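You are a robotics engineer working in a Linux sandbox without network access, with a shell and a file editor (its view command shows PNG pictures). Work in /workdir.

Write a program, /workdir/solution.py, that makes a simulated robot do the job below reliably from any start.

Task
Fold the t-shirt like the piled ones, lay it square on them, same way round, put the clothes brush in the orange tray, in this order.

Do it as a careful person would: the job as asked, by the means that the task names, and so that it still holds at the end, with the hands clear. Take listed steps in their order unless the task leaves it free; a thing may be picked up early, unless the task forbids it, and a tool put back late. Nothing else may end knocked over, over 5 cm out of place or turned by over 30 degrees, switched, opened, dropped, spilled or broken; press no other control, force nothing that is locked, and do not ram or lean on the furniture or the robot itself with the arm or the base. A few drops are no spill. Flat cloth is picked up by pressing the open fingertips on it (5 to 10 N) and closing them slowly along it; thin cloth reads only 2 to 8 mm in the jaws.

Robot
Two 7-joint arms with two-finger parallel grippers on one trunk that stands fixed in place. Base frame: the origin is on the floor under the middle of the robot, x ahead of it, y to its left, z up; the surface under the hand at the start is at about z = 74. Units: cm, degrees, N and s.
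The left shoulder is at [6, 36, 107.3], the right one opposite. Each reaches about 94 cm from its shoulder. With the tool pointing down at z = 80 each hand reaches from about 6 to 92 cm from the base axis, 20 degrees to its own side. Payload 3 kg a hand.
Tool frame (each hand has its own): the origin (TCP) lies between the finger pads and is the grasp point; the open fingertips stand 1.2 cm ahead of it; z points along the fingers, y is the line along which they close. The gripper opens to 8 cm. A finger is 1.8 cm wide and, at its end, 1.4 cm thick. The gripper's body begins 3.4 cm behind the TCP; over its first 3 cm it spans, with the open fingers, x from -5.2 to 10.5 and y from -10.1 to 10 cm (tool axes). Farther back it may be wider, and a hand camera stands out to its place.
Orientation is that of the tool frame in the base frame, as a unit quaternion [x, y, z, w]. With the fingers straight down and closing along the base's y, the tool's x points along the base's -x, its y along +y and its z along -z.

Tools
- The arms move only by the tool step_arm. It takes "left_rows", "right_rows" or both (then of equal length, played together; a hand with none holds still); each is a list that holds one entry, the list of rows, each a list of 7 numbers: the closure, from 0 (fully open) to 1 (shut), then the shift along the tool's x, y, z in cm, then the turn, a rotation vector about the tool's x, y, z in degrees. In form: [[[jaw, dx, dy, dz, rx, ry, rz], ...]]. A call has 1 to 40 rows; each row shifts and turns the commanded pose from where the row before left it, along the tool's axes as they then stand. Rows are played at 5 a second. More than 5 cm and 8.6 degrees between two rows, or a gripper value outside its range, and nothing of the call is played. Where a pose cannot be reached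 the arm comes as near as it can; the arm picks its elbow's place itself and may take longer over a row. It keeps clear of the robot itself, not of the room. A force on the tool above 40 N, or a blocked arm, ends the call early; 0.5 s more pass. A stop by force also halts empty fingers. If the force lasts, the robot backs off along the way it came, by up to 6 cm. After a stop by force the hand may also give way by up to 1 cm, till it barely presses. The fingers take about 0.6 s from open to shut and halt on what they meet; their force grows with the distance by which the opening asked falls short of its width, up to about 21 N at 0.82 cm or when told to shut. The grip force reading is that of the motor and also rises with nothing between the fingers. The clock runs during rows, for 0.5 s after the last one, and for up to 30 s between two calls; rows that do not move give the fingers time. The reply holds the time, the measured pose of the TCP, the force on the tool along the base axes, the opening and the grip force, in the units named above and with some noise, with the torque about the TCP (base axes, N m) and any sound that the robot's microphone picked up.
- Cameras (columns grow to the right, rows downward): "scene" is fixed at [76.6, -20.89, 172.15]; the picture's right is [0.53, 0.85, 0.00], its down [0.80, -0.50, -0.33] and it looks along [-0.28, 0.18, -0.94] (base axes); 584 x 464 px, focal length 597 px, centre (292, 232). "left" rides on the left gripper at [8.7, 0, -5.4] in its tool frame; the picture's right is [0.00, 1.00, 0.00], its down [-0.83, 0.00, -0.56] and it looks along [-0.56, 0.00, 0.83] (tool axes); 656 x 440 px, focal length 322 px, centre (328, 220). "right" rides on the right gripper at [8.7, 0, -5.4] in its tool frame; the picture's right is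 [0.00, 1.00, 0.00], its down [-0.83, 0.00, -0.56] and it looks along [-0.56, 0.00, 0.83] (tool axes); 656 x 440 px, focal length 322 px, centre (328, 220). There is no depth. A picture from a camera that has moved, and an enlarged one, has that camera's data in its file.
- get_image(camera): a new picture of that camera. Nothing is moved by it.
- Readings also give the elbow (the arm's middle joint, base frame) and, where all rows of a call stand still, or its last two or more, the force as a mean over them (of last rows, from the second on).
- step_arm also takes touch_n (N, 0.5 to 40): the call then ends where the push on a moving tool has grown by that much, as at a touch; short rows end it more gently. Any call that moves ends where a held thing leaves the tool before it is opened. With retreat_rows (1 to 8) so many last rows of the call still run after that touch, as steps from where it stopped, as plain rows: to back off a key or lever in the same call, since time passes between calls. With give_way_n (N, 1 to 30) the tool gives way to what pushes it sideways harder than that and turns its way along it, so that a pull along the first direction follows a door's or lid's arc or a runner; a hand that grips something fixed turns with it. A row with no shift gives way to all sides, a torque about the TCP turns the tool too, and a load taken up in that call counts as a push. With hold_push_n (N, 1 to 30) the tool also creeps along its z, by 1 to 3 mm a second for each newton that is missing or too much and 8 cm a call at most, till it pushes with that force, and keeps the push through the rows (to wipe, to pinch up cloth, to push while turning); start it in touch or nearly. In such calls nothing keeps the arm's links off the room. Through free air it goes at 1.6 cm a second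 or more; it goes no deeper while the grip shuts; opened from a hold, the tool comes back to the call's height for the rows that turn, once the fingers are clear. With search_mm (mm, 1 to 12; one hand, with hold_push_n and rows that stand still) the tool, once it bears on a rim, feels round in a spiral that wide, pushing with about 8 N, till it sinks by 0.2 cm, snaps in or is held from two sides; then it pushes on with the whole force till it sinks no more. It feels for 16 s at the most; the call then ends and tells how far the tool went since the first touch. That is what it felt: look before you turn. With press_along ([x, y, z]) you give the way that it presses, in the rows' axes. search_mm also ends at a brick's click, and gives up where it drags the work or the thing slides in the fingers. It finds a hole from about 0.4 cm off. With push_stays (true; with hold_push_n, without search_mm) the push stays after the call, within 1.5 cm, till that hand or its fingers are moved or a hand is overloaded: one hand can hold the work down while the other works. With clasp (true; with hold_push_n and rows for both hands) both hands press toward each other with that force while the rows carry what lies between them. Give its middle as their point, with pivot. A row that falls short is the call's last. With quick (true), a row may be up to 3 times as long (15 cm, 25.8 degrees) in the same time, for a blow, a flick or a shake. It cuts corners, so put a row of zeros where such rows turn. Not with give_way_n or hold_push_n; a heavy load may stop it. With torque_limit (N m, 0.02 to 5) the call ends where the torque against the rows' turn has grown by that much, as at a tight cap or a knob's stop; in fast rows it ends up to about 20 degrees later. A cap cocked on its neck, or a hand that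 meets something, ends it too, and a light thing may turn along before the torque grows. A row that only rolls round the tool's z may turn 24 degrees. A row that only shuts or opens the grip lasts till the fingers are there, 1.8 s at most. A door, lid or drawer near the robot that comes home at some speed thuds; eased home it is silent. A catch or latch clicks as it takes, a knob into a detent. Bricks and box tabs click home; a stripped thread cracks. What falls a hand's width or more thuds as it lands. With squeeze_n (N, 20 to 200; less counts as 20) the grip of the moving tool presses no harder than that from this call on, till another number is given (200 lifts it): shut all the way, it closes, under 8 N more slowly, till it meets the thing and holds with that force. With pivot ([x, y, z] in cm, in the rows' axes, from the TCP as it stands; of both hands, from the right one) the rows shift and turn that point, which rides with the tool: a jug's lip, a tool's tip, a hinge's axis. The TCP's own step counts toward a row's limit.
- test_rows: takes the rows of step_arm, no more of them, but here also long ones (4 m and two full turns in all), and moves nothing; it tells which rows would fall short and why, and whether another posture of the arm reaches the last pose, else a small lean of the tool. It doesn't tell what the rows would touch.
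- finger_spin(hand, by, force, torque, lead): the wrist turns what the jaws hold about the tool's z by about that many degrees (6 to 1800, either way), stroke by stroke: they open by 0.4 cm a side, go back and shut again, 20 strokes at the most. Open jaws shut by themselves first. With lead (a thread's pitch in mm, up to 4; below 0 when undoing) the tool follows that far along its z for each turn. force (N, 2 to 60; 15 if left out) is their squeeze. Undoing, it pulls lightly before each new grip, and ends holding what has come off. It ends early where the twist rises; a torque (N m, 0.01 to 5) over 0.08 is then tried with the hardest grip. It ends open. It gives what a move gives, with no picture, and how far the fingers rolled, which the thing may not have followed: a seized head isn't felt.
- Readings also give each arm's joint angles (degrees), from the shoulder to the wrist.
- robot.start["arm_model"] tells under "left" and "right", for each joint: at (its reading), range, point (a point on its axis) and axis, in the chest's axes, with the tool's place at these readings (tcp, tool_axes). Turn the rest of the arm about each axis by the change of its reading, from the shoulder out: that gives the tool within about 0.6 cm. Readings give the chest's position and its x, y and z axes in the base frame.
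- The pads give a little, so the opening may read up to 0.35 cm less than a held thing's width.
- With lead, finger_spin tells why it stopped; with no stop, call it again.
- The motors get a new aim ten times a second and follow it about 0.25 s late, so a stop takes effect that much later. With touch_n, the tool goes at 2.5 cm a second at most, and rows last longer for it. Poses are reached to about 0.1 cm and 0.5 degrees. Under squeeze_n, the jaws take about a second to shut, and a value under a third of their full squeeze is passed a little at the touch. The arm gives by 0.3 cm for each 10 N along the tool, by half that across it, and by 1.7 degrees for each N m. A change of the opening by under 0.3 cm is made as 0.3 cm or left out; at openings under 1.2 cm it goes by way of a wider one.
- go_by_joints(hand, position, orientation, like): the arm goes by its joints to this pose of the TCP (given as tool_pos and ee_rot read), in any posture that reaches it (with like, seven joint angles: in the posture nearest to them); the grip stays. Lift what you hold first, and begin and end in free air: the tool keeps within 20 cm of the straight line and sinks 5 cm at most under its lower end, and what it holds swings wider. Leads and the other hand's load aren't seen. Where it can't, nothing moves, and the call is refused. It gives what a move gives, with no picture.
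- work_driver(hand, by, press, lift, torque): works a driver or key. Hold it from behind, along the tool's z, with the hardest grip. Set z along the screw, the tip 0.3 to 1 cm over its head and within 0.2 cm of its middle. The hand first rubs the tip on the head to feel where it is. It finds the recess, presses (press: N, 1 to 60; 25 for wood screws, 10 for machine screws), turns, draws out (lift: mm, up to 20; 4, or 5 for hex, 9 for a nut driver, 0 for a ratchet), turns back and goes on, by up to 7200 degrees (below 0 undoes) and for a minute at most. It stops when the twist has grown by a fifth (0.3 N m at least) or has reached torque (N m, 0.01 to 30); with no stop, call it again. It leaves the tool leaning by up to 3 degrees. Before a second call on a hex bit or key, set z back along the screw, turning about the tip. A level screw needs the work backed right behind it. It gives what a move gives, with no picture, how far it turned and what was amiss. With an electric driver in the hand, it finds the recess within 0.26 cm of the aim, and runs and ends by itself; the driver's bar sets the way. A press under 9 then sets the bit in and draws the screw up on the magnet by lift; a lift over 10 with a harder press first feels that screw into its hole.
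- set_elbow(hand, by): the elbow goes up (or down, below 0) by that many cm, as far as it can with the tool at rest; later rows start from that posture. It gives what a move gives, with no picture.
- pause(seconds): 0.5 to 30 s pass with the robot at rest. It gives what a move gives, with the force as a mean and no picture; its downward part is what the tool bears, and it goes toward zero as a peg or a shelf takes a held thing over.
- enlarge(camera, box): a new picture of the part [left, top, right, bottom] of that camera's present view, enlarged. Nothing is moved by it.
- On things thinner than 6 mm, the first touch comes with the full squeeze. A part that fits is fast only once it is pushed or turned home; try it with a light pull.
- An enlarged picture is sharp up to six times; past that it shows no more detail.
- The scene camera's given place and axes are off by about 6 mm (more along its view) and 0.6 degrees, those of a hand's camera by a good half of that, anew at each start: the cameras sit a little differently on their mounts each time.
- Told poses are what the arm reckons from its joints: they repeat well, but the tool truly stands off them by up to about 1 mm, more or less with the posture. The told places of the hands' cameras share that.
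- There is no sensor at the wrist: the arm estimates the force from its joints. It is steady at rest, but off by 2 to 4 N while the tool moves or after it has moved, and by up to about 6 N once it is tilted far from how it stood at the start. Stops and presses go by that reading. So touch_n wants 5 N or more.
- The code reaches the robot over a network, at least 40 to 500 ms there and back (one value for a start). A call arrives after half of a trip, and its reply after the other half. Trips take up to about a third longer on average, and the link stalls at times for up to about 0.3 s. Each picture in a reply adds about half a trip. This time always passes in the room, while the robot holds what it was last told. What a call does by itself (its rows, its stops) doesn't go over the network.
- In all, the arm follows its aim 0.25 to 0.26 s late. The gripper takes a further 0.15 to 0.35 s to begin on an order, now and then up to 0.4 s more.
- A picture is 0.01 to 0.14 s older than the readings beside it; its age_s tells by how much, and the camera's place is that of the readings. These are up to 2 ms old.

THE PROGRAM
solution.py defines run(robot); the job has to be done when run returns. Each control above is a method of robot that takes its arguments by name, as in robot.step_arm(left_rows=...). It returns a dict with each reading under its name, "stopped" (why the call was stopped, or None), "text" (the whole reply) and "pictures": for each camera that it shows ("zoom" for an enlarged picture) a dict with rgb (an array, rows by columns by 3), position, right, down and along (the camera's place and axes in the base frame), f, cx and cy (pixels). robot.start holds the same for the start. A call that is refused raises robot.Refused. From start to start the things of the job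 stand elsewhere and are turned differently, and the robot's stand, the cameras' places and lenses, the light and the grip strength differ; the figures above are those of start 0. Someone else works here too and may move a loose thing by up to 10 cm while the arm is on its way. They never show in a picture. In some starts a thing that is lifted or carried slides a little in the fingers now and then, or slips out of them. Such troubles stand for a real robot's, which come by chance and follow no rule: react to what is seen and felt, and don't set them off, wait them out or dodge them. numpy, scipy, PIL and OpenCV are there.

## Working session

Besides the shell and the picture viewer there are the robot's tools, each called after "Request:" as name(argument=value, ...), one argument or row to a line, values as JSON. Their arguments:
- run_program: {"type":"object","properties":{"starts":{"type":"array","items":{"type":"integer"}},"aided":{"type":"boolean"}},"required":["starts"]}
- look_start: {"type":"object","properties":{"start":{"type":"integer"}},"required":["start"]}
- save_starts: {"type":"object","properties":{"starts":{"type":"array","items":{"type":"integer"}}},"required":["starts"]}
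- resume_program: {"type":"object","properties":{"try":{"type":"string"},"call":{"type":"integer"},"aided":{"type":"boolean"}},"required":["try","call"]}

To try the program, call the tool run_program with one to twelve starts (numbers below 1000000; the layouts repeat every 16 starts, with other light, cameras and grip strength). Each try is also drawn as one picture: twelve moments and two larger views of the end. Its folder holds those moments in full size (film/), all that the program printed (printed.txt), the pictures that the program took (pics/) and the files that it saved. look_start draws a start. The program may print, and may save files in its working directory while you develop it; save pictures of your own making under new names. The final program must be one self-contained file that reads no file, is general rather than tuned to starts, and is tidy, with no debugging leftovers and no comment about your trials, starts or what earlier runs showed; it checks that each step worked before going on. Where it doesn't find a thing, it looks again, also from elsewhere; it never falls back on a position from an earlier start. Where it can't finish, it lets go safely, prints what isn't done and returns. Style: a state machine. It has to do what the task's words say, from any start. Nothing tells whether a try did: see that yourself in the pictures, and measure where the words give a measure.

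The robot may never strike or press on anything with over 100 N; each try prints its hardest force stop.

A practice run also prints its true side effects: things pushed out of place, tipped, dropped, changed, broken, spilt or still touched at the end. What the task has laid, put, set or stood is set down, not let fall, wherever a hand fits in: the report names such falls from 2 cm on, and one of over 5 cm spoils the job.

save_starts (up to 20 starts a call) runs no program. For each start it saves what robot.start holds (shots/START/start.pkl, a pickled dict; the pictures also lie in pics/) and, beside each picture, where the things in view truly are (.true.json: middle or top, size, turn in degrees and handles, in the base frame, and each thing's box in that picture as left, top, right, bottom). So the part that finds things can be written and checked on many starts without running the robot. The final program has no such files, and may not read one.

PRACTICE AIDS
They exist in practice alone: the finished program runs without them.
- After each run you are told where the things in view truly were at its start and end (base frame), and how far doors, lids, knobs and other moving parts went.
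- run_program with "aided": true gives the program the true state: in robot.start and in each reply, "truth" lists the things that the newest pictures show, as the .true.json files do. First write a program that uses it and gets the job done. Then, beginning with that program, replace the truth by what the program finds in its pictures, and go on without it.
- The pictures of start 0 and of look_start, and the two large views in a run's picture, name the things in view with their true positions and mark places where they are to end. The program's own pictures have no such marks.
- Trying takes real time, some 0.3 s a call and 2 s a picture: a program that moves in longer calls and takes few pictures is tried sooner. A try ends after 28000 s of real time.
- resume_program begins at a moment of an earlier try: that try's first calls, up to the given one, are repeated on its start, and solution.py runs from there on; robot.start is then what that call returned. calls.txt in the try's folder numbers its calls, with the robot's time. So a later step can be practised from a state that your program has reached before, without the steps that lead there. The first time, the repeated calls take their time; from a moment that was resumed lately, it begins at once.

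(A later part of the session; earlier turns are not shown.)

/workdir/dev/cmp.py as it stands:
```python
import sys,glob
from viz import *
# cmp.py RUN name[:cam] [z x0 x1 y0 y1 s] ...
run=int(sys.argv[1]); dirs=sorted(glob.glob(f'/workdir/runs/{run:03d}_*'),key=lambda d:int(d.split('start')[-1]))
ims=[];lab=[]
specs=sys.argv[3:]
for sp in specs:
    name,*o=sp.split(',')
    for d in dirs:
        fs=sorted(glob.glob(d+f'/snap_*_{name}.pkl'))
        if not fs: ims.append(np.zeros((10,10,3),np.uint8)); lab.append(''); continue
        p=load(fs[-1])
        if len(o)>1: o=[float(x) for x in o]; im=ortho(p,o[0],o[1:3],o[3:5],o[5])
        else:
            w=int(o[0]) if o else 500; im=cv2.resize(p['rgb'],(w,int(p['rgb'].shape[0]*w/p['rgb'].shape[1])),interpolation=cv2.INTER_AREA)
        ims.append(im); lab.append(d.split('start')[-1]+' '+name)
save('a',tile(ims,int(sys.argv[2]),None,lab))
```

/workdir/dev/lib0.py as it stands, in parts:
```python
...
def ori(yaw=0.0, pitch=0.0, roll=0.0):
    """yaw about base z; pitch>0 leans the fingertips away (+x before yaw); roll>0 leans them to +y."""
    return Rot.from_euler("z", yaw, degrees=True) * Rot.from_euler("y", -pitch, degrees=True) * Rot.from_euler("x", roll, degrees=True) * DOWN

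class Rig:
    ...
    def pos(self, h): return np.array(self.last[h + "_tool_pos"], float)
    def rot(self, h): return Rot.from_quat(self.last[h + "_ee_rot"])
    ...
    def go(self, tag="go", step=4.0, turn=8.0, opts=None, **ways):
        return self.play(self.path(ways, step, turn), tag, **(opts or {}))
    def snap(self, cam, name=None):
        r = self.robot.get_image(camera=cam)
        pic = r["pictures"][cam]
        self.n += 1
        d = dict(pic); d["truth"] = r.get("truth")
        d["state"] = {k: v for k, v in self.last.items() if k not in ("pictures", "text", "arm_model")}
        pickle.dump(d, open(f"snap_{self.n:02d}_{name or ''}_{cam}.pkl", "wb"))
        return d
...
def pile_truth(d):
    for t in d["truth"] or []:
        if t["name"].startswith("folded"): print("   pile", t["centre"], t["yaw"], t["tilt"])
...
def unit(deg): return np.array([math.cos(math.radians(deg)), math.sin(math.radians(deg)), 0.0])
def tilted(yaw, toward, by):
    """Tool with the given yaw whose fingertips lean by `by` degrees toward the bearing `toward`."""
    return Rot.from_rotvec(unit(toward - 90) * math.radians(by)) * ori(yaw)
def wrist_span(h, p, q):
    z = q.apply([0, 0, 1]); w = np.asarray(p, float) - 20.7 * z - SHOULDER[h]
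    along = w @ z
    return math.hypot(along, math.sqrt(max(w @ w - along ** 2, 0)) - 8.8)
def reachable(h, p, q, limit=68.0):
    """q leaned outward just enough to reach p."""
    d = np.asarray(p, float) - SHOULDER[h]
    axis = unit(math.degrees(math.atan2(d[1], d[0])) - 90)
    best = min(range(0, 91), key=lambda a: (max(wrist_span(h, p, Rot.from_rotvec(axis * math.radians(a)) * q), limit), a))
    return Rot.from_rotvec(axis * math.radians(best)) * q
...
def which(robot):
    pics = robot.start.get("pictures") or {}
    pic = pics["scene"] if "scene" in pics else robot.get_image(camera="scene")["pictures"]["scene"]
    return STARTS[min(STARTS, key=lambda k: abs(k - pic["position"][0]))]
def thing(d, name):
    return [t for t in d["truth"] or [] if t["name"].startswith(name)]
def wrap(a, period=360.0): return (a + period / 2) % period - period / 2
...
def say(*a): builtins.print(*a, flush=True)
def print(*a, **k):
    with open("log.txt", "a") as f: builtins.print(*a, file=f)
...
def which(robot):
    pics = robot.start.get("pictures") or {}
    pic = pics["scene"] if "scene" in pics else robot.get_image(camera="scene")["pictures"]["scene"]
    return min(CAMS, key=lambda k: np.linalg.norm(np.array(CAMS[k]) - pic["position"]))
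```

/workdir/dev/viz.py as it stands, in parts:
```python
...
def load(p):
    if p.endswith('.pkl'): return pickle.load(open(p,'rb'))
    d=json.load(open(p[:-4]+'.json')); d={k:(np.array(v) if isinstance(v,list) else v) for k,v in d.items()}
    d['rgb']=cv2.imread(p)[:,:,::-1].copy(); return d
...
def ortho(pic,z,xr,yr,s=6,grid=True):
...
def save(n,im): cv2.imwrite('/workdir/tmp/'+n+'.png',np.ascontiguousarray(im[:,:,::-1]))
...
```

```bash
cd /workdir/dev; for s in 25 41 57 185; do echo == $s; grep -n -A1 -E "STOP|SHORT" ../runs/035_start$s/log.txt | cut -c1-250; done; python3 cmp.py 35 4 end_right,79,30,80,-68,-12,5.2
```

```text
== 25
14:   STOP stopped in row 14 (right hand): the force on the tool passed its limit at 40 N (the readings are from after the stop); t
15-(465s) [go] t=48.5 l:[50.0,1.9,117.9] F=1.3 w=4.03 j=[31,7,4,92,8,94,35] r:[53.9,-64.2,76.6] F=1.1 w=7.94 j=[-20,36,-12,115,29,42,-149]
16:   STOP stopped in row 3 (right hand): the force on the tool passed its limit at 40 N (the readings are from after the stop); th
17-(467s) [go] t=49.6 l:[50.0,1.9,118.0] F=1.2 w=4.03 j=[31,7,4,92,8,94,35] r:[53.2,-59.6,77.0] F=-0.5 w=7.94 j=[-18,32,-10,122,31,38,-147]
--
27:   SHORT go 0 ['left hand out of reach, approached as far as the arm can: row 32 (row 32: the arm is stretched; short by 0.8 cm and 3.0 degrees)']
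28:   SHORT go 32 ['left hand out of reach, approached as far as the arm can: row 1 (row 1: the arm is stretched; short by 1.1 cm and 5.0 degrees)']
29-(1075s) [go] t=81.1 l:[41.1,-51.5,109.3] F=0.7 w=0.46 j=[57,95,118,27,-1,3,-105] r:[65.6,-51.9,109.1] F=0.7 w=0.42 j=[6,10,-20,104,-6,64,-135]
--
40:   STOP stopped in row 10 (right hand): the force on the tool passed its limit at 40 N (the readings are from after the stop); t
41-(1299s) [go] t=102.9 l:[45.2,25.0,104.9] F=1.5 w=3.23 j=[-14,-26,28,146,14,58,4] r:[51.8,-36.2,76.1] F=-0.8 w=7.94 j=[34,32,-22,134,-58,40,-28]
42:   STOP stopped in row 4 (right hand): the force on the tool passed its limit at 40 N (the readings are from after the stop); th
43-(1317s) [go] t=104.2 l:[45.1,25.0,104.9] F=2.3 w=3.23 j=[-14,-26,28,146,14,58,4] r:[52.1,-44.5,76.2] F=-2.2 w=7.94 j=[30,33,-30,136,-71,31,-27]
== 41
14:   STOP stopped in row 10 (right hand): the force on the tool passed its limit at 40 N (the readings are from after the stop); t
15-(468s) [go] t=48.2 l:[50.1,2.3,118.1] F=0.3 w=4.04 j=[34,7,0,92,8,93,34] r:[55.2,-72.0,76.8] F=-0.4 w=8.0 j=[-30,42,-10,102,23,48,-151]
16:   STOP stopped in row 3 (right hand): the force on the tool passed its limit at 40 N (the readings are from after the stop); th
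17-(470s) [go] t=49.5 l:[50.1,2.3,118.1] F=-0.1 w=4.04 j=[34,7,0,92,8,93,34] r:[54.4,-67.0,77.3] F=-1.9 w=8.0 j=[-26,37,-8,112,24,43,-148]
--
25:   SHORT go 0 ['left hand out of reach, approached as far as the arm can: row 27 (row 27: the arm is stretched; short by 0.5 cm and 0.0 degrees)']
26:   SHORT go 27 ['left hand out of reach, approached as far as the arm can: row 1 (row 1: the arm is stretched; short by 3.2 cm and 2.0 degrees)']
27:   SHORT go 28 ['left hand out of reach, approached as far as the arm can: row 1 (row 1: the arm is stretched; short by 2.8 cm and 2.0 degrees)']
28:   SHORT go 29 ['left hand out of reach, approached as far as the arm can: row 1 (row 1: the arm is stretched; short by 4.0 cm and 3.0 degrees)']
29-(1100s) [go] t=82.2 l:[43.0,-50.5,115.5] F=-4.0 w=0.74 j=[56,76,49,26,4,11,-42] r:[67.7,-55.8,111.8] F=4.4 w=0.48 j=[-2,16,-16,91,-1,72,-138]
--
31:   SHORT go 0 ['left hand out of reach, approached as far as the arm can: row 2 (row 2: the arm is stretched; short by 2.3 cm and 2.0 degrees)']
32:   SHORT go 2 ['left hand out of reach, approached as far as the arm can: row 1 (row 1: the arm is stretched; short by 3.4 cm and 3.0 degrees)']
33:   SHORT go 3 ['left hand out of reach, approached as far as the arm can: row 1 (row 1: the arm is stretched; short by 2.0 cm and 1.0 degrees)']
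34:   SHORT go 4 ['left hand out of reach, approached as far as the arm can: row 1 (row 1: the arm is stretched; short by 2.9 cm and 2.0 degrees)']
35-(1213s) [go] t=88.1 l:[42.7,-50.9,110.4] F=-6.0 w=0.76 j=[56,78,49,27,0,10,-37] r:[67.8,-54.0,104.9] F=6.1 w=0.48 j=[-30,17,20,102,-24,61,-121]
== 57
14:   STOP stopped in row 5 (right hand): the force on the tool passed its limit at 40 N (the readings are from after the stop); th
15-(492s) [go] t=48.0 l:[50.1,2.4,118.1] F=0.1 w=4.03 j=[33,7,1,92,9,94,34] r:[57.2,-84.6,76.8] F=-0.7 w=8.0 j=[-38,58,-11,74,21,60,-157]
16:   STOP stopped in row 9 (right hand): the force on the tool passed its limit at 40 N (the readings are from after the stop); th
17-(496s) [go] t=50.4 l:[50.1,2.4,118.1] F=-0.6 w=4.03 j=[33,7,1,92,9,94,34] r:[52.8,-59.2,77.0] F=3.7 w=7.98 j=[-21,31,-7,125,28,35,-144]
== 185
14:   STOP stopped in row 6 (right hand): the force on the tool passed its limit at 40 N (the readings are from after the stop); th
15-(494s) [go] t=46.4 l:[49.9,2.2,118.2] F=-1.1 w=4.03 j=[31,6,4,92,8,93,34] r:[57.0,-83.9,76.8] F=1.8 w=7.99 j=[-34,57,-15,77,25,59,-159]
```

View /workdir/tmp/a.png

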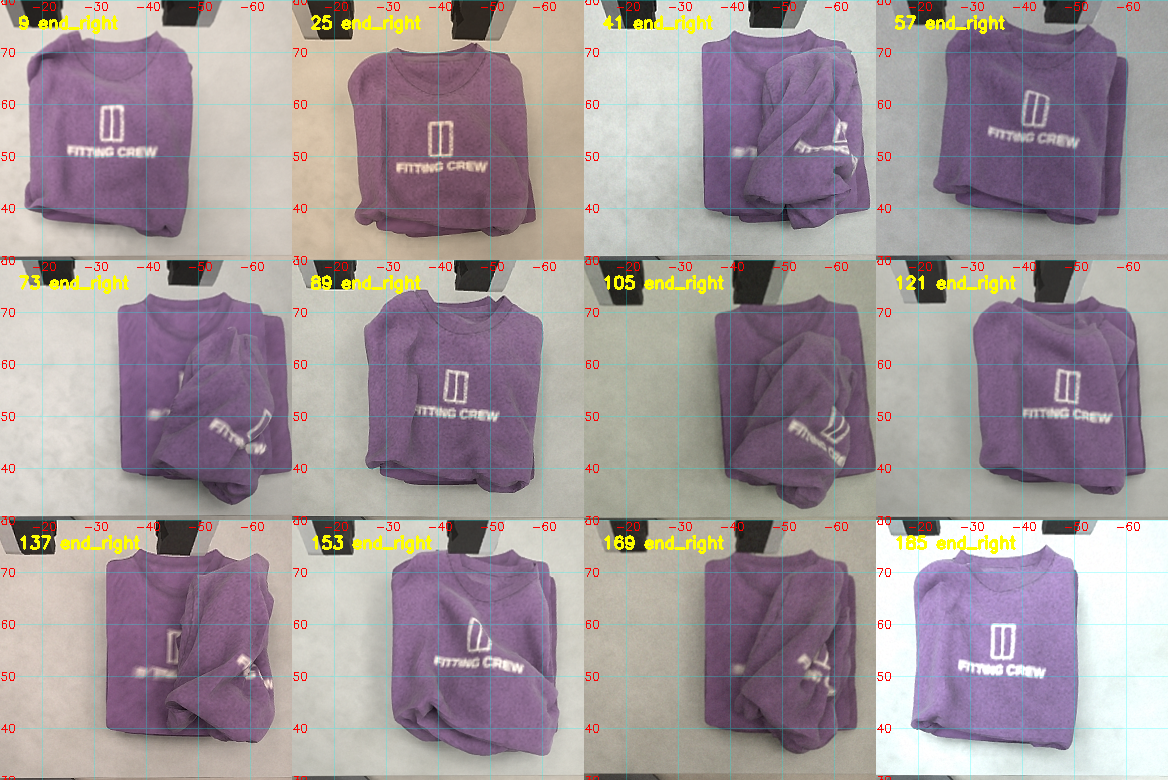

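```bash
cd /workdir; cat > dev/e28.py <<'E'
def run(robot):
    g = Rig(robot)
    s = which(robot); k = (s - 9) // 16
    tilt, z, step = [(0, 76.7, 2.5), (15, 76.6, 1.0), (15, 75.7, 2.5), (0, 75.7, 2.5), (-8, 75.9, 2.5), (40, 75.9, 2.5)][k]
    say(tilt, z, step)
    g.go(step=5, turn=8.5, right=[([46, -72, 118], ori(0, -15))])
    p = thing(g.snap("right"), "folded")[0]
    C0, t0 = np.array(p["centre"]), wrap(p["yaw"] + 90, 180)
    def slide2(C0, t0, C1, t1, side):
        C0, C1 = np.array([*C0[:2], 0.0]), np.array([*C1[:2], 0.0])
        dist = np.linalg.norm(C1 - C0); f = (C1 - C0) / dist
        def pose(k, gap=0.0, dz=0.0):
            t = t0 + (t1 - t0) * k; a, m = unit(t), unit(t + 90)
            d = np.clip(400 * math.radians(t1 - t0) / dist, -6, 6)
            s = (-side * d - 14.3 * (f @ a)) / abs(f @ m)
            p = C0 + (C1 - C0) * k + side * (14.3 + 0.9 * math.cos(math.radians(tilt)) + 1.2 * math.sin(math.radians(tilt)) + gap) * m + s * a
            p[2] = z + dz
            return p, reachable("right", p, tilted(t + 90, t - 90 * side, tilt), 71)
        g.go(step=5, turn=8.5, right=[pose(0, 3, 12), pose(0, 3), pose(0, 0.5)])
        for i in range(1, 7):
            r = g.go(step=step, right=[pose(i / 6)])
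            print("      F", r["right_force"], r["right_moment"])
            if r["stopped"]:
                print(r["text"].split("\n")[0:2]); d = g.snap("right", f"stop{side}_{i}"); pile_truth(d)
        g.go(step=4, right=[pose(1, 2.5), pose(1, 3, 12)])
    slide2(C0, t0, [55, -45], 0, -1)
    g.go(step=5, turn=8.5, right=[([46, -45, 118], ori(0, -15))])
    d = g.snap("right", "pile"); pile_truth(d)
E
cat dev/lib0.py dev/e28.py > solution.py
```

```text
(no output)
```

Request:
run_program(
  starts=[9,25,41,57,73,89],
  aided=true,
)

```text
start 9: the program ran to its end; ended at 23 s after 12 calls; force stops 0; side effects: crew pile was pushed out of place; picture: runs/036_start9/film.png
truly, at the start (base frame, cm): purple t-shirt middle [56.8, -19.4, 75.1], its own corners (two of the hem, then the upper outer ends) [[55.0, -5.6, 77.4], [86.7, -15.1, 74.2], [47.6, 11.1, 74.1], [57.4, -52.8, 74.1]], the middle of its top edge [35.2, -25.2, 74.2], 53% lying open; clothes brush middle [55.2, 24.8, 75.8], turned 75.0 degrees; crew tray top [72.0, 25.0, 74.4], turned -90.0 degrees; orange tray middle [72.0, 25.0, 75.7], turned -90.0 degrees
truly, at the end (base frame, cm): purple t-shirt middle [57.0, -16.5, 75.4], its own corners (two of the hem, then the upper outer ends) [[55.0, -5.6, 77.4], [86.7, -15.1, 74.2], [47.6, 11.1, 74.1], [58.9, -31.5, 74.1]], the middle of its top edge [35.2, -25.1, 74.4], 40% lying open; clothes brush middle [55.2, 24.8, 75.8], turned 75.0 degrees; crew tray top [72.0, 25.0, 74.4], turned -90.0 degrees; orange tray middle [72.0, 25.0, 75.7], turned -90.0 degrees; folded purple t-shirt middle [57.9, -44.9, 78.9], turned -89.0 degrees; folded purple t-shirt middle [57.8, -44.8, 76.9], turned -88.0 degrees; folded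 purple t-shirt middle [57.3, -45.6, 75.0], turned -90.0 degrees
0 76.7 2.5

start 25: the program ran to its end; ended at 24 s after 12 calls; force stops 0; side effects: crew pile was pushed out of place; picture: runs/036_start25/film.png
truly, at the start (base frame, cm): purple t-shirt middle [56.8, -19.4, 75.1], its own corners (two of the hem, then the upper outer ends) [[55.0, -5.6, 77.4], [86.7, -15.1, 74.2], [47.6, 11.1, 74.1], [57.4, -52.8, 74.1]], the middle of its top edge [35.2, -25.2, 74.2], 53% lying open; clothes brush middle [55.2, 24.8, 75.8], turned 75.0 degrees; crew tray top [72.0, 25.0, 74.4], turned -90.0 degrees; orange tray middle [72.0, 25.0, 75.7], turned -90.0 degrees
truly, at the end (base frame, cm): purple t-shirt middle [56.9, -16.8, 75.4], its own corners (two of the hem, then the upper outer ends) [[55.0, -5.6, 77.4], [86.7, -15.1, 74.2], [47.6, 11.1, 74.1], [58.8, -32.0, 74.7]], the middle of its top edge [35.2, -25.1, 74.2], 40% lying open; clothes brush middle [55.2, 24.8, 75.8], turned 75.0 degrees; crew tray top [72.0, 25.0, 74.4], turned -90.0 degrees; orange tray middle [72.0, 25.0, 75.7], turned -90.0 degrees; folded purple t-shirt middle [57.4, -45.8, 78.9], turned -89.0 degrees; folded purple t-shirt middle [57.5, -45.2, 76.9], turned -88.0 degrees; folded purple t-shirt middle [56.9, -46.2, 75.0], turned -90.0 degrees
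15 76.6 1.0

start 41: the program ran to its end; ended at 20 s after 12 calls; force stops 0; side effects: crew pile was pushed out of place; picture: runs/036_start41/film.png
truly, at the start (base frame, cm): purple t-shirt middle [56.8, -19.4, 75.1], its own corners (two of the hem, then the upper outer ends) [[55.0, -5.6, 77.4], [86.7, -15.1, 74.2], [47.6, 11.1, 74.1], [57.4, -52.8, 74.1]], the middle of its top edge [35.2, -25.2, 74.2], 53% lying open; clothes brush middle [55.2, 24.8, 75.8], turned 75.0 degrees; crew tray top [72.0, 25.0, 74.4], turned -90.0 degrees; orange tray middle [72.0, 25.0, 75.7], turned -90.0 degrees
truly, at the end (base frame, cm): purple t-shirt middle [56.9, -16.5, 75.5], its own corners (two of the hem, then the upper outer ends) [[55.0, -5.6, 77.4], [86.7, -15.1, 74.2], [47.6, 11.1, 74.1], [57.8, -31.1, 74.1]], the middle of its top edge [35.2, -25.0, 74.3], 40% lying open; clothes brush middle [55.2, 24.8, 75.8], turned 75.0 degrees; crew tray top [72.0, 25.0, 74.4], turned -90.0 degrees; orange tray middle [72.0, 25.0, 75.7], turned -90.0 degrees; folded purple t-shirt middle [55.4, -45.0, 78.9], turned -88.0 degrees; folded purple t-shirt middle [55.4, -44.4, 76.9], turned -87.0 degrees; folded purple t-shirt middle [54.9, -45.0, 75.0], turned -90.0 degrees
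15 75.7 2.5

start 57: the program ran to its end; ended at 22 s after 12 calls; force stops 0; side effects: crew pile was pushed out of place; picture: runs/036_start57/film.png
truly, at the start (base frame, cm): purple t-shirt middle [56.8, -19.4, 75.1], its own corners (two of the hem, then the upper outer ends) [[55.0, -5.6, 77.4], [86.7, -15.1, 74.2], [47.6, 11.1, 74.1], [57.4, -52.8, 74.1]], the middle of its top edge [35.2, -25.2, 74.2], 53% lying open; clothes brush middle [55.2, 24.8, 75.8], turned 75.0 degrees; crew tray top [72.0, 25.0, 74.4], turned -90.0 degrees; orange tray middle [72.0, 25.0, 75.7], turned -90.0 degrees
truly, at the end (base frame, cm): purple t-shirt middle [57.0, -16.3, 75.5], its own corners (two of the hem, then the upper outer ends) [[55.0, -5.6, 77.4], [86.7, -15.1, 74.2], [47.6, 11.1, 74.1], [58.3, -31.0, 74.1]], the middle of its top edge [35.2, -25.1, 74.2], 39% lying open; clothes brush middle [55.2, 24.8, 75.8], turned 75.0 degrees; crew tray top [72.0, 25.0, 74.4], turned -90.0 degrees; orange tray middle [72.0, 25.0, 75.7], turned -90.0 degrees; folded purple t-shirt middle [57.1, -44.2, 78.9], turned -89.0 degrees; folded purple t-shirt middle [57.1, -44.3, 76.9], turned -87.0 degrees; folded purple t-shirt middle [56.6, -44.9, 75.0], turned -90.0 degrees
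0 75.7 2.5

start 73: the program ran to its end; ended at 21 s after 12 calls; force stops 0; side effects: crew pile was pushed out of place; picture: runs/036_start73/film.png
truly, at the start (base frame, cm): purple t-shirt middle [56.8, -19.4, 75.1], its own corners (two of the hem, then the upper outer ends) [[55.0, -5.6, 77.4], [86.7, -15.1, 74.2], [47.6, 11.1, 74.1], [57.4, -52.8, 74.1]], the middle of its top edge [35.2, -25.2, 74.2], 53% lying open; clothes brush middle [55.2, 24.8, 75.8], turned 75.0 degrees; crew tray top [72.0, 25.0, 74.4], turned -90.0 degrees; orange tray middle [72.0, 25.0, 75.7], turned -90.0 degrees
truly, at the end (base frame, cm): purple t-shirt middle [57.0, -16.4, 75.5], its own corners (two of the hem, then the upper outer ends) [[55.0, -5.6, 77.4], [86.7, -15.1, 74.2], [47.6, 11.1, 74.1], [58.4, -31.2, 74.1]], the middle of its top edge [35.3, -25.0, 74.3], 40% lying open; clothes brush middle [55.2, 24.8, 75.8], turned 75.0 degrees; crew tray top [72.0, 25.0, 74.4], turned -90.0 degrees; orange tray middle [72.0, 25.0, 75.7], turned -90.0 degrees; folded purple t-shirt middle [57.9, -44.1, 78.9], turned -89.0 degrees; folded purple t-shirt middle [57.7, -44.7, 76.9], turned -88.0 degrees; folded purple t-shirt middle [57.2, -45.3, 75.0], turned -90.0 degrees
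-8 75.9 2.5

start 89: the program ran to its end; ended at 22 s after 15 calls; force stops 4, the hardest at 40 N; side effects: crew pile was pushed out of place; picture: runs/036_start89/film.png
truly, at the start (base frame, cm): purple t-shirt middle [56.8, -19.4, 75.1], its own corners (two of the hem, then the upper outer ends) [[55.0, -5.6, 77.4], [86.7, -15.1, 74.2], [47.6, 11.1, 74.1], [57.4, -52.8, 74.1]], the middle of its top edge [35.2, -25.2, 74.2], 53% lying open; clothes brush middle [55.2, 24.8, 75.8], turned 75.0 degrees; crew tray top [72.0, 25.0, 74.4], turned -90.0 degrees; orange tray middle [72.0, 25.0, 75.7], turned -90.0 degrees
truly, at the end (base frame, cm): purple t-shirt middle [56.7, -17.2, 75.4], its own corners (two of the hem, then the upper outer ends) [[55.0, -5.6, 77.4], [86.7, -15.1, 74.2], [47.6, 11.1, 74.1], [56.4, -34.1, 74.9]], the middle of its top edge [34.9, -24.4, 74.2], 43% lying open; clothes brush middle [55.2, 24.8, 75.8], turned 75.0 degrees; crew tray top [72.0, 25.0, 74.4], turned -90.0 degrees; orange tray middle [72.0, 25.0, 75.7], turned -90.0 degrees; folded purple t-shirt middle [56.0, -48.0, 78.9], turned -87.0 degrees; folded purple t-shirt middle [56.1, -47.2, 76.9], turned -86.0 degrees; folded purple t-shirt middle [55.5, -48.5, 75.0], turned -87.0 degrees
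40 75.9 2.5
```

```bash
cd /workdir/runs; for s in 9 25 41 57 73 89; do echo == $s; grep -E "STOP|SHORT|  F |pile" 036_start$s/log.txt | cut -c1-110; done
```

```text
== 9
      F [-0.8, -0.6, -0.4] [-0.04, -0.03, -0.11]
      F [-0.3, -3.3, 0.9] [0.23, -0.07, 0.12]
      F [-1.9, -0.7, 0.6] [-0.01, 0.06, 0.04]
      F [-1.4, -1.8, 1.9] [-0.01, -0.2, 0.02]
      F [-0.8, -2.0, 2.5] [0.0, -0.05, 0.06]
      F [0.0, -3.0, 1.7] [0.06, -0.06, -0.22]
   pile [57.9, -44.9, 78.9] -89.0 0
   pile [57.8, -44.8, 76.9] -88.0 0
   pile [57.3, -45.6, 75.0] -90.0 0
== 25
      F [-0.4, -3.6, 2.3] [0.01, -0.29, -0.27]
      F [-0.9, -2.9, -0.1] [0.04, -0.16, -0.12]
      F [0.1, -3.3, 3.2] [0.2, -0.2, -0.13]
      F [0.7, -3.1, 2.9] [0.17, -0.04, -0.13]
      F [2.3, -3.9, 0.7] [0.21, -0.05, -0.25]
      F [-2.2, -2.5, 6.0] [0.05, -0.34, -0.09]
   pile [57.4, -45.8, 78.9] -89.0 0
   pile [57.5, -45.2, 76.9] -88.0 0
   pile [56.9, -46.2, 75.0] -90.0 0
== 41
      F [0.0, 1.4, -1.4] [-0.16, -0.07, -0.05]
      F [-0.2, 0.6, -1.0] [-0.23, 0.09, -0.2]
      F [-1.1, -0.5, 0.3] [-0.18, -0.15, -0.15]
      F [-0.7, 0.4, -0.8] [-0.01, -0.14, -0.09]
      F [-0.5, -2.4, -0.6] [-0.06, -0.14, 0.0]
      F [-1.2, 1.9, -0.6] [-0.24, -0.24, -0.04]
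   pile [55.4, -45.0, 78.9] -88.0 0
   pile [55.4, -44.4, 76.9] -87.0 0
   pile [54.9, -45.0, 75.0] -90.0 0
== 57
      F [0.5, 1.1, 0.1] [-0.21, 0.18, 0.15]
      F [0.2, 0.3, 1.0] [-0.12, 0.07, -0.03]
      F [0.2, -1.3, -0.6] [0.07, 0.11, 0.04]
      F [0.2, -0.8, -0.9] [-0.06, -0.01, -0.16]
      F [1.7, -0.9, -0.7] [0.16, 0.08, -0.03]
      F [0.4, 0.2, -0.2] [-0.13, 0.13, -0.07]
   pile [57.1, -44.2, 78.9] -89.0 0
   pile [57.1, -44.3, 76.9] -87.0 0
   pile [56.6, -44.9, 75.0] -90.0 0
== 73
      F [1.7, -1.3, 1.5] [-0.21, 0.33, -0.05]
      F [0.1, -1.0, 0.2] [-0.21, 0.01, -0.11]
      F [-1.9, -1.9, 2.9] [0.02, -0.17, -0.03]
      F [-0.2, 0.3, -0.2] [-0.14, -0.04, -0.12]
      F [0.1, -0.9, 2.1] [-0.05, 0.03, -0.05]
      F [-0.3, -1.5, -1.1] [-0.15, -0.04, -0.19]
   pile [57.9, -44.1, 78.9] -89.0 0
   pile [57.7, -44.7, 76.9] -88.0 0
   pile [57.2, -45.3, 75.0] -90.0 0
== 89
   STOP stopped in row 18 (right hand): the force on the tool passed its limit at 40 N (the readings are from 
      F [2.3, -2.9, 4.1] [-0.02, -0.13, 0.11]
      F [0.9, -9.0, 10.9] [0.33, -0.95, -0.31]
   STOP stopped in row 2 (right hand): the force on the tool passed its limit at 40 N (the readings are from a
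      F [2.4, -0.2, 1.6] [0.35, -0.13, 0.35]
   pile [56.8, -62.1, 74.9] -84.0 2
   pile [57.0, -61.7, 78.7] -83.0 0
   pile [57.0, -61.0, 76.8] -82.0 0
      F [2.1, -1.4, 8.4] [-0.62, -0.56, 0.27]
   STOP stopped in row 2 (right hand): the force on the tool passed its limit at 40 N (the readings are from a
      F [3.0, 1.3, 4.6] [-0.69, -0.03, 0.38]
   pile [56.6, -54.0, 74.9] -87.0 1
   pile [56.8, -53.3, 78.8] -87.0 0
   pile [57.0, -52.5, 76.9] -86.0 0
   STOP stopped in row 4 (right hand): the force on the tool passed its limit at 40 N (the readings are from a
      F [2.2, -0.3, 1.9] [0.31, -0.08, 0.14]
   pile [55.5, -48.5, 74.9] -87.0 1
   pile [56.0, -48.0, 78.8] -87.0 0
   pile [56.1, -47.2, 76.8] -86.0 0
   pile [56.0, -48.0, 78.9] -87.0 0
   pile [56.1, -47.2, 76.9] -86.0 0
   pile [55.5, -48.5, 75.0] -87.0 0
```

```bash
cd /workdir; cat >> dev/lib0.py <<'E'
def shove(g, C0, t0, C1, t1, side, tilt, z, step=2.0, watch=False):
    """Push the pile from (C0, t0) toward (C1, t1); side -1 works on its right side, +1 on its left."""
    C0, C1 = np.array([*C0[:2], 0.0]), np.array([*C1[:2], 0.0])
    dist = np.linalg.norm(C1 - C0); f = (C1 - C0) / dist
    d = np.clip(400 * math.radians(t1 - t0) / dist, -6, 6)
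    def pose(k, gap=0.0, dz=0.0):
        t = t0 + (t1 - t0) * k; a, m = unit(t), unit(t + 90)
        s = np.clip((-side * d - 14.3 * (f @ a)) / abs(f @ m), -10, 10) - back
        p = C0 + (C1 - C0) * k + side * (14.3 + 0.9 * math.cos(math.radians(tilt)) + 1.2 * math.sin(math.radians(tilt)) + gap) * m + s * a
        p[2] = z + dz
        return p, tilted(t + 90, t - 90 * side, tilt)
    back = 0.0
    while wrist_span("right", *pose(0, 2)) > 70.5:
        if tilt > 4: tilt -= 1
        else: back += 0.5
    end = 1.0 if back < 2 else min(1.0, 9 / dist)
    print("   shove", side, "tilt", tilt, "back", back, "end", end)
    g.jaw["right"] = 0.0
    g.go(step=5, turn=8.5, right=[pose(0, 2, 14), pose(0, 2, 2)])
    g.go(step=2, right=[pose(0, 2)])
    if watch:
        for i in range(1, 5):
            r = g.go(step=step, right=[pose(end * i / 4)]); print("      F", r["right_force"], r["right_tool_pos"])
    else: g.go(step=step, right=[pose(end * k) for k in (0, 0.25, 0.5, 0.75, 1)])
    p, q = g.pos("right"), g.rot("right"); m = unit(t0 + (t1 - t0) * end + 90) * side
    g.go(step=4, right=[(p + 2.5 * m, q), (p + 4 * m + [0, 0, 14], q)])
E
cat > dev/e29.py <<'E'
def run(robot):
    g = Rig(robot)
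    s = which(robot); k = (s - 9) // 16
    tilt, z = [(30, 75.7), (30, 75.5), (40, 75.7), (40, 75.5), (48, 75.55), (35, 75.6)][k]
    say(tilt, z)
    def look(y):
        g.go(step=5, turn=8.5, right=[([46, y, 118], ori(30, -15))])
        d = g.snap("right"); pile_truth(d); p = thing(d, "folded")[0]
        return np.array(p["centre"]), wrap(p["yaw"] + 90, 180)
    C, t = look(-72)
    shove(g, C, t, [57, -87], 8, 1, tilt, z, watch=True)
    C, t = look(-80)
    shove(g, C, t, [55, -62], 0, -1, 15, 75.7, watch=True)
    C, t = look(-72)
    shove(g, C, t, [55, -50], 0, -1, 15, 75.7, watch=True)
    C, t = look(-55)
E
cat dev/lib0.py dev/e29.py > solution.py
```

```text
(no output)
```

Request:
run_program(
  starts=[9,25,41,57,73,89],
  aided=true,
)

```text
start 9: the program crashed; ended at 48 s after 29 calls; force stops 0; side effects: crew pile was pushed out of place; picture: runs/037_start9/film.png
truly, at the start (base frame, cm): purple t-shirt middle [56.8, -19.4, 75.1], its own corners (two of the hem, then the upper outer ends) [[55.0, -5.6, 77.4], [86.7, -15.1, 74.2], [47.6, 11.1, 74.1], [57.4, -52.8, 74.1]], the middle of its top edge [35.2, -25.2, 74.2], 53% lying open; clothes brush middle [55.2, 24.8, 75.8], turned 75.0 degrees; crew tray top [72.0, 25.0, 74.4], turned -90.0 degrees; orange tray middle [72.0, 25.0, 75.7], turned -90.0 degrees
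truly, at the end (base frame, cm): purple t-shirt middle [56.8, -19.4, 75.1], its own corners (two of the hem, then the upper outer ends) [[55.0, -5.6, 77.4], [86.7, -15.1, 74.2], [47.6, 11.1, 74.1], [57.4, -52.8, 74.1]], the middle of its top edge [35.2, -25.2, 74.2], 53% lying open; clothes brush middle [55.2, 24.8, 75.8], turned 75.0 degrees; crew tray top [72.0, 25.0, 74.4], turned -90.0 degrees; orange tray middle [72.0, 25.0, 75.7], turned -90.0 degrees
30 75.7
Traceback (most recent call last):
  File "solution.py", line 315, in run
    C, t = look(-55)
           ~~~~^^^^^
  File "solution.py", line 307, in look
    d = g.snap("right"); pile_truth(d); p = thing(d, "folded")[0]
                                            ~~~~~~~~~~~~~~~~~~^^^
IndexError: list index out of range

start 25: the program crashed; ended at 46 s after 29 calls; force stops 2, the hardest at 40 N; side effects: crew pile was pushed out of place; picture: runs/037_start25/film.png
truly, at the start (base frame, cm): purple t-shirt middle [56.8, -19.4, 75.1], its own corners (two of the hem, then the upper outer ends) [[55.0, -5.6, 77.4], [86.7, -15.1, 74.2], [47.6, 11.1, 74.1], [57.4, -52.8, 74.1]], the middle of its top edge [35.2, -25.2, 74.2], 53% lying open; clothes brush middle [55.2, 24.8, 75.8], turned 75.0 degrees; crew tray top [72.0, 25.0, 74.4], turned -90.0 degrees; orange tray middle [72.0, 25.0, 75.7], turned -90.0 degrees
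truly, at the end (base frame, cm): purple t-shirt middle [56.8, -19.4, 75.1], its own corners (two of the hem, then the upper outer ends) [[55.0, -5.6, 77.4], [86.7, -15.1, 74.2], [47.6, 11.1, 74.1], [57.4, -52.8, 74.1]], the middle of its top edge [35.2, -25.2, 74.2], 53% lying open; clothes brush middle [55.2, 24.8, 75.8], turned 75.0 degrees; crew tray top [72.0, 25.0, 74.4], turned -90.0 degrees; orange tray middle [72.0, 25.0, 75.7], turned -90.0 degrees
30 75.5
Traceback (most recent call last):
  File "solution.py", line 315, in run
    C, t = look(-55)
           ~~~~^^^^^
  File "solution.py", line 307, in look
    d = g.snap("right"); pile_truth(d); p = thing(d, "folded")[0]
                                            ~~~~~~~~~~~~~~~~~~^^^
IndexError: list index out of range

start 41: the program ran to its end; ended at 45 s after 29 calls; force stops 2, the hardest at 40 N; side effects: none; picture: runs/037_start41/film.png
truly, at the start (base frame, cm): purple t-shirt middle [56.8, -19.4, 75.1], its own corners (two of the hem, then the upper outer ends) [[55.0, -5.6, 77.4], [86.7, -15.1, 74.2], [47.6, 11.1, 74.1], [57.4, -52.8, 74.1]], the middle of its top edge [35.2, -25.2, 74.2], 53% lying open; clothes brush middle [55.2, 24.8, 75.8], turned 75.0 degrees; crew tray top [72.0, 25.0, 74.4], turned -90.0 degrees; orange tray middle [72.0, 25.0, 75.7], turned -90.0 degrees
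truly, at the end (base frame, cm): purple t-shirt middle [56.8, -19.4, 75.1], its own corners (two of the hem, then the upper outer ends) [[55.0, -5.6, 77.4], [86.7, -15.1, 74.2], [47.6, 11.1, 74.1], [57.4, -52.8, 74.1]], the middle of its top edge [35.2, -25.2, 74.2], 53% lying open; clothes brush middle [55.2, 24.8, 75.8], turned 75.0 degrees; crew tray top [72.0, 25.0, 74.4], turned -90.0 degrees; orange tray middle [72.0, 25.0, 75.7], turned -90.0 degrees; folded purple t-shirt middle [60.3, -69.5, 78.9], turned -103.0 degrees
40 75.7

start 57: the program crashed; ended at 48 s after 29 calls; force stops 1, the hardest at 40 N; side effects: crew pile was pushed out of place; picture: runs/037_start57/film.png
truly, at the start (base frame, cm): purple t-shirt middle [56.8, -19.4, 75.1], its own corners (two of the hem, then the upper outer ends) [[55.0, -5.6, 77.4], [86.7, -15.1, 74.2], [47.6, 11.1, 74.1], [57.4, -52.8, 74.1]], the middle of its top edge [35.2, -25.2, 74.2], 53% lying open; clothes brush middle [55.2, 24.8, 75.8], turned 75.0 degrees; crew tray top [72.0, 25.0, 74.4], turned -90.0 degrees; orange tray middle [72.0, 25.0, 75.7], turned -90.0 degrees
truly, at the end (base frame, cm): purple t-shirt middle [56.8, -19.4, 75.1], its own corners (two of the hem, then the upper outer ends) [[55.0, -5.6, 77.4], [86.7, -15.1, 74.2], [47.6, 11.1, 74.1], [57.4, -52.8, 74.1]], the middle of its top edge [35.2, -25.2, 74.2], 53% lying open; clothes brush middle [55.2, 24.8, 75.8], turned 75.0 degrees; crew tray top [72.0, 25.0, 74.4], turned -90.0 degrees; orange tray middle [72.0, 25.0, 75.7], turned -90.0 degrees
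40 75.5
Traceback (most recent call last):
  File "solution.py", line 315, in run
    C, t = look(-55)
           ~~~~^^^^^
  File "solution.py", line 307, in look
    d = g.snap("right"); pile_truth(d); p = thing(d, "folded")[0]
                                            ~~~~~~~~~~~~~~~~~~^^^
IndexError: list index out of range

start 73: the program crashed; ended at 50 s after 29 calls; force stops 1, the hardest at 40 N; side effects: crew pile was pushed out of place; picture: runs/037_start73/film.png
truly, at the start (base frame, cm): purple t-shirt middle [56.8, -19.4, 75.1], its own corners (two of the hem, then the upper outer ends) [[55.0, -5.6, 77.4], [86.7, -15.1, 74.2], [47.6, 11.1, 74.1], [57.4, -52.8, 74.1]], the middle of its top edge [35.2, -25.2, 74.2], 53% lying open; clothes brush middle [55.2, 24.8, 75.8], turned 75.0 degrees; crew tray top [72.0, 25.0, 74.4], turned -90.0 degrees; orange tray middle [72.0, 25.0, 75.7], turned -90.0 degrees
truly, at the end (base frame, cm): purple t-shirt middle [56.8, -19.4, 75.1], its own corners (two of the hem, then the upper outer ends) [[55.0, -5.6, 77.4], [86.7, -15.1, 74.2], [47.6, 11.1, 74.1], [57.4, -52.8, 74.1]], the middle of its top edge [35.2, -25.2, 74.2], 53% lying open; clothes brush middle [55.2, 24.8, 75.8], turned 75.0 degrees; crew tray top [72.0, 25.0, 74.4], turned -90.0 degrees; orange tray middle [72.0, 25.0, 75.7], turned -90.0 degrees
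48 75.55
Traceback (most recent call last):
  File "solution.py", line 315, in run
    C, t = look(-55)
           ~~~~^^^^^
  File "solution.py", line 307, in look
    d = g.snap("right"); pile_truth(d); p = thing(d, "folded")[0]
                                            ~~~~~~~~~~~~~~~~~~^^^
IndexError: list index out of range

start 89: the program crashed; ended at 47 s after 29 calls; force stops 0; side effects: crew pile was pushed out of place; picture: runs/037_start89/film.png
truly, at the start (base frame, cm): purple t-shirt middle [56.8, -19.4, 75.1], its own corners (two of the hem, then the upper outer ends) [[55.0, -5.6, 77.4], [86.7, -15.1, 74.2], [47.6, 11.1, 74.1], [57.4, -52.8, 74.1]], the middle of its top edge [35.2, -25.2, 74.2], 53% lying open; clothes brush middle [55.2, 24.8, 75.8], turned 75.0 degrees; crew tray top [72.0, 25.0, 74.4], turned -90.0 degrees; orange tray middle [72.0, 25.0, 75.7], turned -90.0 degrees
truly, at the end (base frame, cm): purple t-shirt middle [56.8, -19.4, 75.1], its own corners (two of the hem, then the upper outer ends) [[55.0, -5.6, 77.4], [86.7, -15.1, 74.2], [47.6, 11.1, 74.1], [57.4, -52.8, 74.1]], the middle of its top edge [35.2, -25.2, 74.2], 53% lying open; clothes brush middle [55.2, 24.8, 75.8], turned 75.0 degrees; crew tray top [72.0, 25.0, 74.4], turned -90.0 degrees; orange tray middle [72.0, 25.0, 75.7], turned -90.0 degrees
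35 75.6
Traceback (most recent call last):
  File "solution.py", line 315, in run
    C, t = look(-55)
           ~~~~^^^^^
  File "solution.py", line 307, in look
    d = g.snap("right"); pile_truth(d); p = thing(d, "folded")[0]
                                            ~~~~~~~~~~~~~~~~~~^^^
IndexError: list index out of range
```

```bash
cd /workdir/runs; for s in 9 25 41 57 73 89; do echo == $s; grep -E "STOP|SHORT|  F |pile|shove" 037_start$s/log.txt | cut -c1-70 | tr -s ' ' | tr '\n' ';' | sed 's/, /,/g; s/shove/\nshove/g'; echo; done
```

```text
== 9
 pile [58.2,-72.1,78.9] -79.0 0; pile [58.2,-71.5,76.9] -78.0 0; pile [57.8,-72.2,75.0] -80.0 0; 
shove 1 tilt 30 back 0.0 end 1.0; F [-0.8,0.4,0.4] [60.29,-59.4,75.68]; F [-1.3,0.5,-1.1] [59.96,-63.3,75.68]; F [-1.1,-0.3,-0.1] [59.72,-66.99,75.74]; F [-1.8,1.5,0.0] [59.32,-70.89,75.76]; pile [58.3,-86.9,78.9] -81.0 0; pile [58.3,-86.3,76.9] -80.0 0; 
shove -1 tilt 4 back 26.5 end 0.35831273647248746; F [0.0,-0.1,1.1] [31.31,-103.96,75.65]; F [-0.8,-0.3,-0.4] [30.99,-101.26,75.69]; F [-1.0,0.7,-1.0] [30.61,-98.68,75.85]; F [-0.7,-1.6,0.3] [30.18,-96.07,75.6]; pile [58.3,-86.9,78.9] -81.0 0; 
shove -1 tilt 4 back 27.0 end 0.24293289905367477; F [-0.3,-0.2,0.7] [31.15,-104.09,75.74]; F [-0.4,-1.7,0.6] [30.88,-101.63,75.66]; F [-0.6,-1.4,1.6] [30.62,-99.0,75.6]; F [-0.3,-0.9,0.0] [30.38,-96.54,75.72];
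== 25
 pile [58.2,-72.1,78.9] -79.0 0; pile [58.2,-71.5,76.9] -78.0 0; pile [57.8,-72.2,75.0] -80.0 0; 
shove 1 tilt 30 back 0.0 end 1.0; STOP stopped in row 2 (right hand): the force on the tool passed it; F [-0.8,0.4,1.2] [60.34,-59.56,75.55]; STOP stopped in row 2 (right hand): the force on the tool passed it; F [-1.4,-1.1,-0.7] [60.27,-60.61,75.5]; F [-0.5,0.0,-0.8] [59.6,-66.99,75.5]; F [0.9,-1.0,-1.0] [59.43,-70.81,75.52]; pile [58.9,-86.6,78.9] -81.0 0; pile [58.9,-86.1,76.9] -80.0 0; 
shove -1 tilt 4 back 26.5 end 0.3613408946268009; F [0.8,-1.7,0.5] [32.14,-103.68,75.53]; F [0.2,-2.4,1.2] [31.76,-100.9,75.74]; F [-0.4,-0.7,1.7] [31.39,-98.41,75.72]; F [1.7,-2.7,0.5] [30.92,-95.8,75.74]; pile [58.9,-86.6,78.9] -81.0 0; 
shove -1 tilt 4 back 26.5 end 0.24451737449368138; F [0.6,-1.3,1.7] [32.37,-103.68,75.61]; F [-0.1,-1.5,-0.9] [32.19,-101.28,75.78]; F [-0.4,-1.1,0.6] [31.88,-98.62,75.73]; F [-0.4,0.1,-0.2] [31.49,-96.25,75.69];
== 41
 pile [58.2,-72.1,78.9] -79.0 0; pile [58.2,-71.5,76.9] -78.0 0; pile [57.8,-72.2,75.0] -80.0 0; 
shove 1 tilt 40 back 0.0 end 1.0; F [0.3,1.8,3.6] [60.23,-59.36,75.76]; STOP stopped in row 2 (right hand): the force on the tool passed it; F [1.6,-0.4,0.1] [60.07,-61.33,75.8]; F [1.7,2.4,2.1] [59.68,-66.88,75.78]; STOP stopped in row 2 (right hand): the force on the tool passed it; F [0.3,0.1,0.1] [59.68,-68.21,75.78]; pile [57.7,-84.8,78.9] -80.0 0; pile [57.6,-84.3,76.9] -79.0 0; pile [57.4,-84.3,75.0] -81.0 0; 
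shove -1 tilt 4 back 18.0 end 0.39199781178721155; F [-0.6,-1.0,-1.8] [38.49,-101.08,75.74]; F [-1.6,-1.6,1.3] [38.13,-98.44,75.75]; F [-0.5,-0.7,-0.3] [37.81,-95.93,75.74]; F [-0.4,-0.5,0.6] [37.55,-93.21,75.68]; pile [60.1,-78.7,78.9] -97.0 0; pile [59.8,-78.9,76.9] -94.0 0; 
shove -1 tilt 4 back 9.0 end 0.30875194370204456; F [0.5,0.7,-0.5] [54.98,-91.31,75.62]; F [-0.8,0.2,-1.8] [54.53,-89.12,75.78]; F [-0.7,0.5,-0.1] [54.21,-86.95,75.7]; F [0.0,-1.4,-0.1] [53.74,-84.85,75.75]; pile [60.3,-69.5,78.9] -103.0 0;
== 57
 pile [58.2,-72.1,78.9] -79.0 0; pile [58.2,-71.5,76.9] -78.0 0; pile [57.8,-72.2,75.0] -80.0 0; 
shove 1 tilt 40 back 0.0 end 1.0; F [-0.3,3.3,1.5] [60.18,-59.39,75.51]; STOP stopped in row 2 (right hand): the force on the tool passed it; F [0.2,1.4,-0.8] [60.04,-62.54,75.51]; F [1.0,1.6,-1.9] [59.65,-66.87,75.53]; F [1.6,1.6,-1.7] [59.43,-70.69,75.51]; pile [58.5,-86.5,78.9] -81.0 0; pile [58.5,-86.0,76.9] -80.0 0; 
shove -1 tilt 4 back 25.0 end 0.36365491603879585; F [-0.4,-0.2,-0.9] [33.12,-103.32,75.75]; F [0.0,-0.4,1.1] [32.63,-100.73,75.62]; F [0.3,1.3,-0.4] [32.35,-98.03,75.74]; F [-0.6,-0.7,0.3] [31.93,-95.47,75.66]; pile [58.5,-86.5,78.9] -81.0 0; 
shove -1 tilt 4 back 25.5 end 0.24544947423680466; F [-1.2,0.7,1.1] [32.91,-103.44,75.62]; F [0.1,-0.2,0.0] [32.56,-101.06,75.79]; F [0.7,-0.5,0.1] [32.38,-98.37,75.69]; F [0.9,-1.3,-0.8] [32.06,-96.01,75.7];
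== 73
 pile [58.2,-72.1,78.9] -79.0 0; pile [58.2,-71.5,76.9] -78.0 0; pile [57.8,-72.2,75.0] -80.0 0; 
shove 1 tilt 48 back 0.0 end 1.0; F [-1.7,1.3,-3.1] [60.36,-59.27,75.55]; F [-1.6,2.6,-0.8] [59.97,-63.08,75.59]; F [-2.6,2.7,-2.6] [59.65,-66.93,75.58]; STOP stopped in row 2 (right hand): the force on the tool passed it; F [-0.3,3.5,-3.4] [59.71,-69.47,75.6]; pile [57.7,-86.0,78.9] -79.0 0; pile [57.7,-85.5,76.9] -78.0 0; 
shove -1 tilt 4 back 25.5 end 0.37264924355955065; F [0.2,1.4,-0.1] [30.88,-104.0,75.67]; F [-0.5,1.0,1.2] [30.64,-101.16,75.68]; F [1.0,-0.1,2.3] [30.28,-98.43,75.73]; F [0.9,0.9,1.6] [29.98,-95.74,75.76]; pile [57.7,-86.0,78.9] -79.0 0; pile [57.7,-85.5,76.9] -78.0 0; 
shove -1 tilt 4 back 26.0 end 0.2492998274721141; F [-0.3,-1.8,-1.3] [31.05,-104.05,75.59]; F [1.0,0.7,-1.0] [30.89,-101.56,75.73]; F [1.3,0.3,-1.4] [30.56,-98.87,75.71]; F [-1.6,-0.2,0.0] [30.43,-96.34,75.71];
== 89
 pile [58.2,-72.1,78.9] -79.0 0; pile [58.2,-71.5,76.9] -78.0 0; pile [57.8,-72.2,75.0] -80.0 0; 
shove 1 tilt 35 back 0.0 end 1.0; F [-10.5,10.8,20.2] [60.23,-59.35,75.54]; F [-1.2,0.4,2.9] [59.96,-63.21,75.61]; F [-3.4,2.6,-0.2] [59.68,-66.95,75.63]; F [-0.4,1.7,1.0] [59.37,-70.83,75.59]; pile [58.1,-86.8,78.9] -81.0 0; pile [58.1,-86.2,76.9] -80.0 0; 
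shove -1 tilt 4 back 25.5 end 0.3601008423557665; F [1.2,0.0,0.2] [31.97,-103.74,75.7]; F [1.3,1.0,0.2] [31.72,-101.01,75.71]; F [1.3,-1.3,-0.8] [31.29,-98.54,75.67]; F [0.4,0.9,-0.3] [31.05,-95.86,75.71]; pile [58.1,-86.8,78.9] -81.0 0; 
shove -1 tilt 4 back 26.0 end 0.2437020628917852; F [0.3,0.6,0.5] [31.92,-103.84,75.73]; F [0.6,0.1,0.1] [31.66,-101.46,75.64]; F [-0.1,0.8,-0.2] [31.36,-98.82,75.7]; F [1.2,1.8,0.5] [31.12,-96.27,75.73];
```

```bash
cd /workdir/dev; grep -h truth ../runs/035_start{9,185,57,121}/log.txt | grep -v "^$" | python3 -c "
import sys
for i,l in enumerate(sys.stdin):
    d=eval(l.split('truth',1)[1]); print(i%3, d['own_corners'], d.get('neck'), d['top_z'])
"; python3 - <<'E'
from viz import *
ims=[];lab=[]
for s in (9,185,57):
    d=f'/workdir/runs/035_start{s}'
    ims.append(ortho(load(glob.glob(d+'/snap_*half_left.pkl')[0]),74.8,(24,74),(-22,44),7.5)); lab.append(s)
    ims.append(ortho(load(glob.glob(d+'/snap_*end_right.pkl')[0]),81,(30,80),(-62,-12),7.5)); lab.append(s)
    ims.append(ortho(load(glob.glob(d+'/snap_*pile_right.pkl')[0]),79.9,(30,80),(-62,-12),7.5)); lab.append(s)
rows=[np.hstack(ims[i:i+3]) for i in (0,3,6)]
save('a',np.vstack(rows))
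E
```

```text
0 [[37.2, -12.6, 74.2], [39.7, 33.3, 74.1], [48.7, 31.9, 74.5], [48.5, -11.0, 74.1]] [32.7, 9.7, 74.2] 77.5
1 [[65.3, -47.1, 99.8], [60.1, -32.2, 80.7], [55.2, -32.9, 80.0], [59.0, -42.8, 89.6]] [70.4, -50.9, 95.6] 109.9
2 [[65.6, -27.1, 80.0], [59.8, -31.7, 80.0], [55.2, -32.8, 80.0], [58.9, -35.6, 81.4]] [71.0, -34.0, 80.0] 86.5
0 [[35.8, -12.1, 74.2], [39.6, 32.1, 74.1], [49.5, 32.2, 75.2], [49.5, -10.7, 74.6]] [33.1, 10.9, 74.2] 77.3
1 [[68.2, -45.4, 103.3], [63.1, -37.8, 80.0], [55.5, -35.4, 80.0], [59.7, -41.4, 90.3]] [71.3, -49.6, 96.1] 109.7
2 [[68.3, -24.4, 80.5], [63.3, -37.6, 80.0], [55.5, -35.4, 80.0], [58.6, -35.1, 80.5]] [71.6, -36.0, 80.0] 85.8
0 [[36.5, -12.5, 74.2], [38.5, 32.6, 74.2], [48.5, 31.1, 74.5], [50.1, -12.0, 74.1]] [32.3, 11.7, 74.2] 77.1
1 [[65.9, -51.2, 100.9], [63.1, -43.7, 79.9], [57.1, -41.2, 79.8], [62.4, -48.1, 90.8]] [71.7, -55.6, 94.5] 110.4
2 [[67.0, -32.8, 80.1], [63.3, -43.5, 79.9], [57.2, -41.1, 79.8], [61.9, -40.3, 80.3]] [72.5, -43.7, 79.9] 85.3
0 [[36.0, -9.8, 74.2], [37.8, 32.7, 74.2], [49.6, 31.6, 74.7], [47.5, -12.7, 74.1]] [33.0, 10.4, 74.3] 77.2
1 [[68.9, -52.2, 107.0], [62.3, -46.4, 81.1], [55.6, -45.5, 80.0], [59.5, -50.5, 94.2]] [69.9, -57.1, 97.6] 116.5
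2 [[69.5, -32.8, 80.1], [61.9, -45.9, 80.8], [55.6, -45.4, 80.0], [60.7, -45.6, 81.6]] [69.6, -46.8, 80.0] 85.6
```

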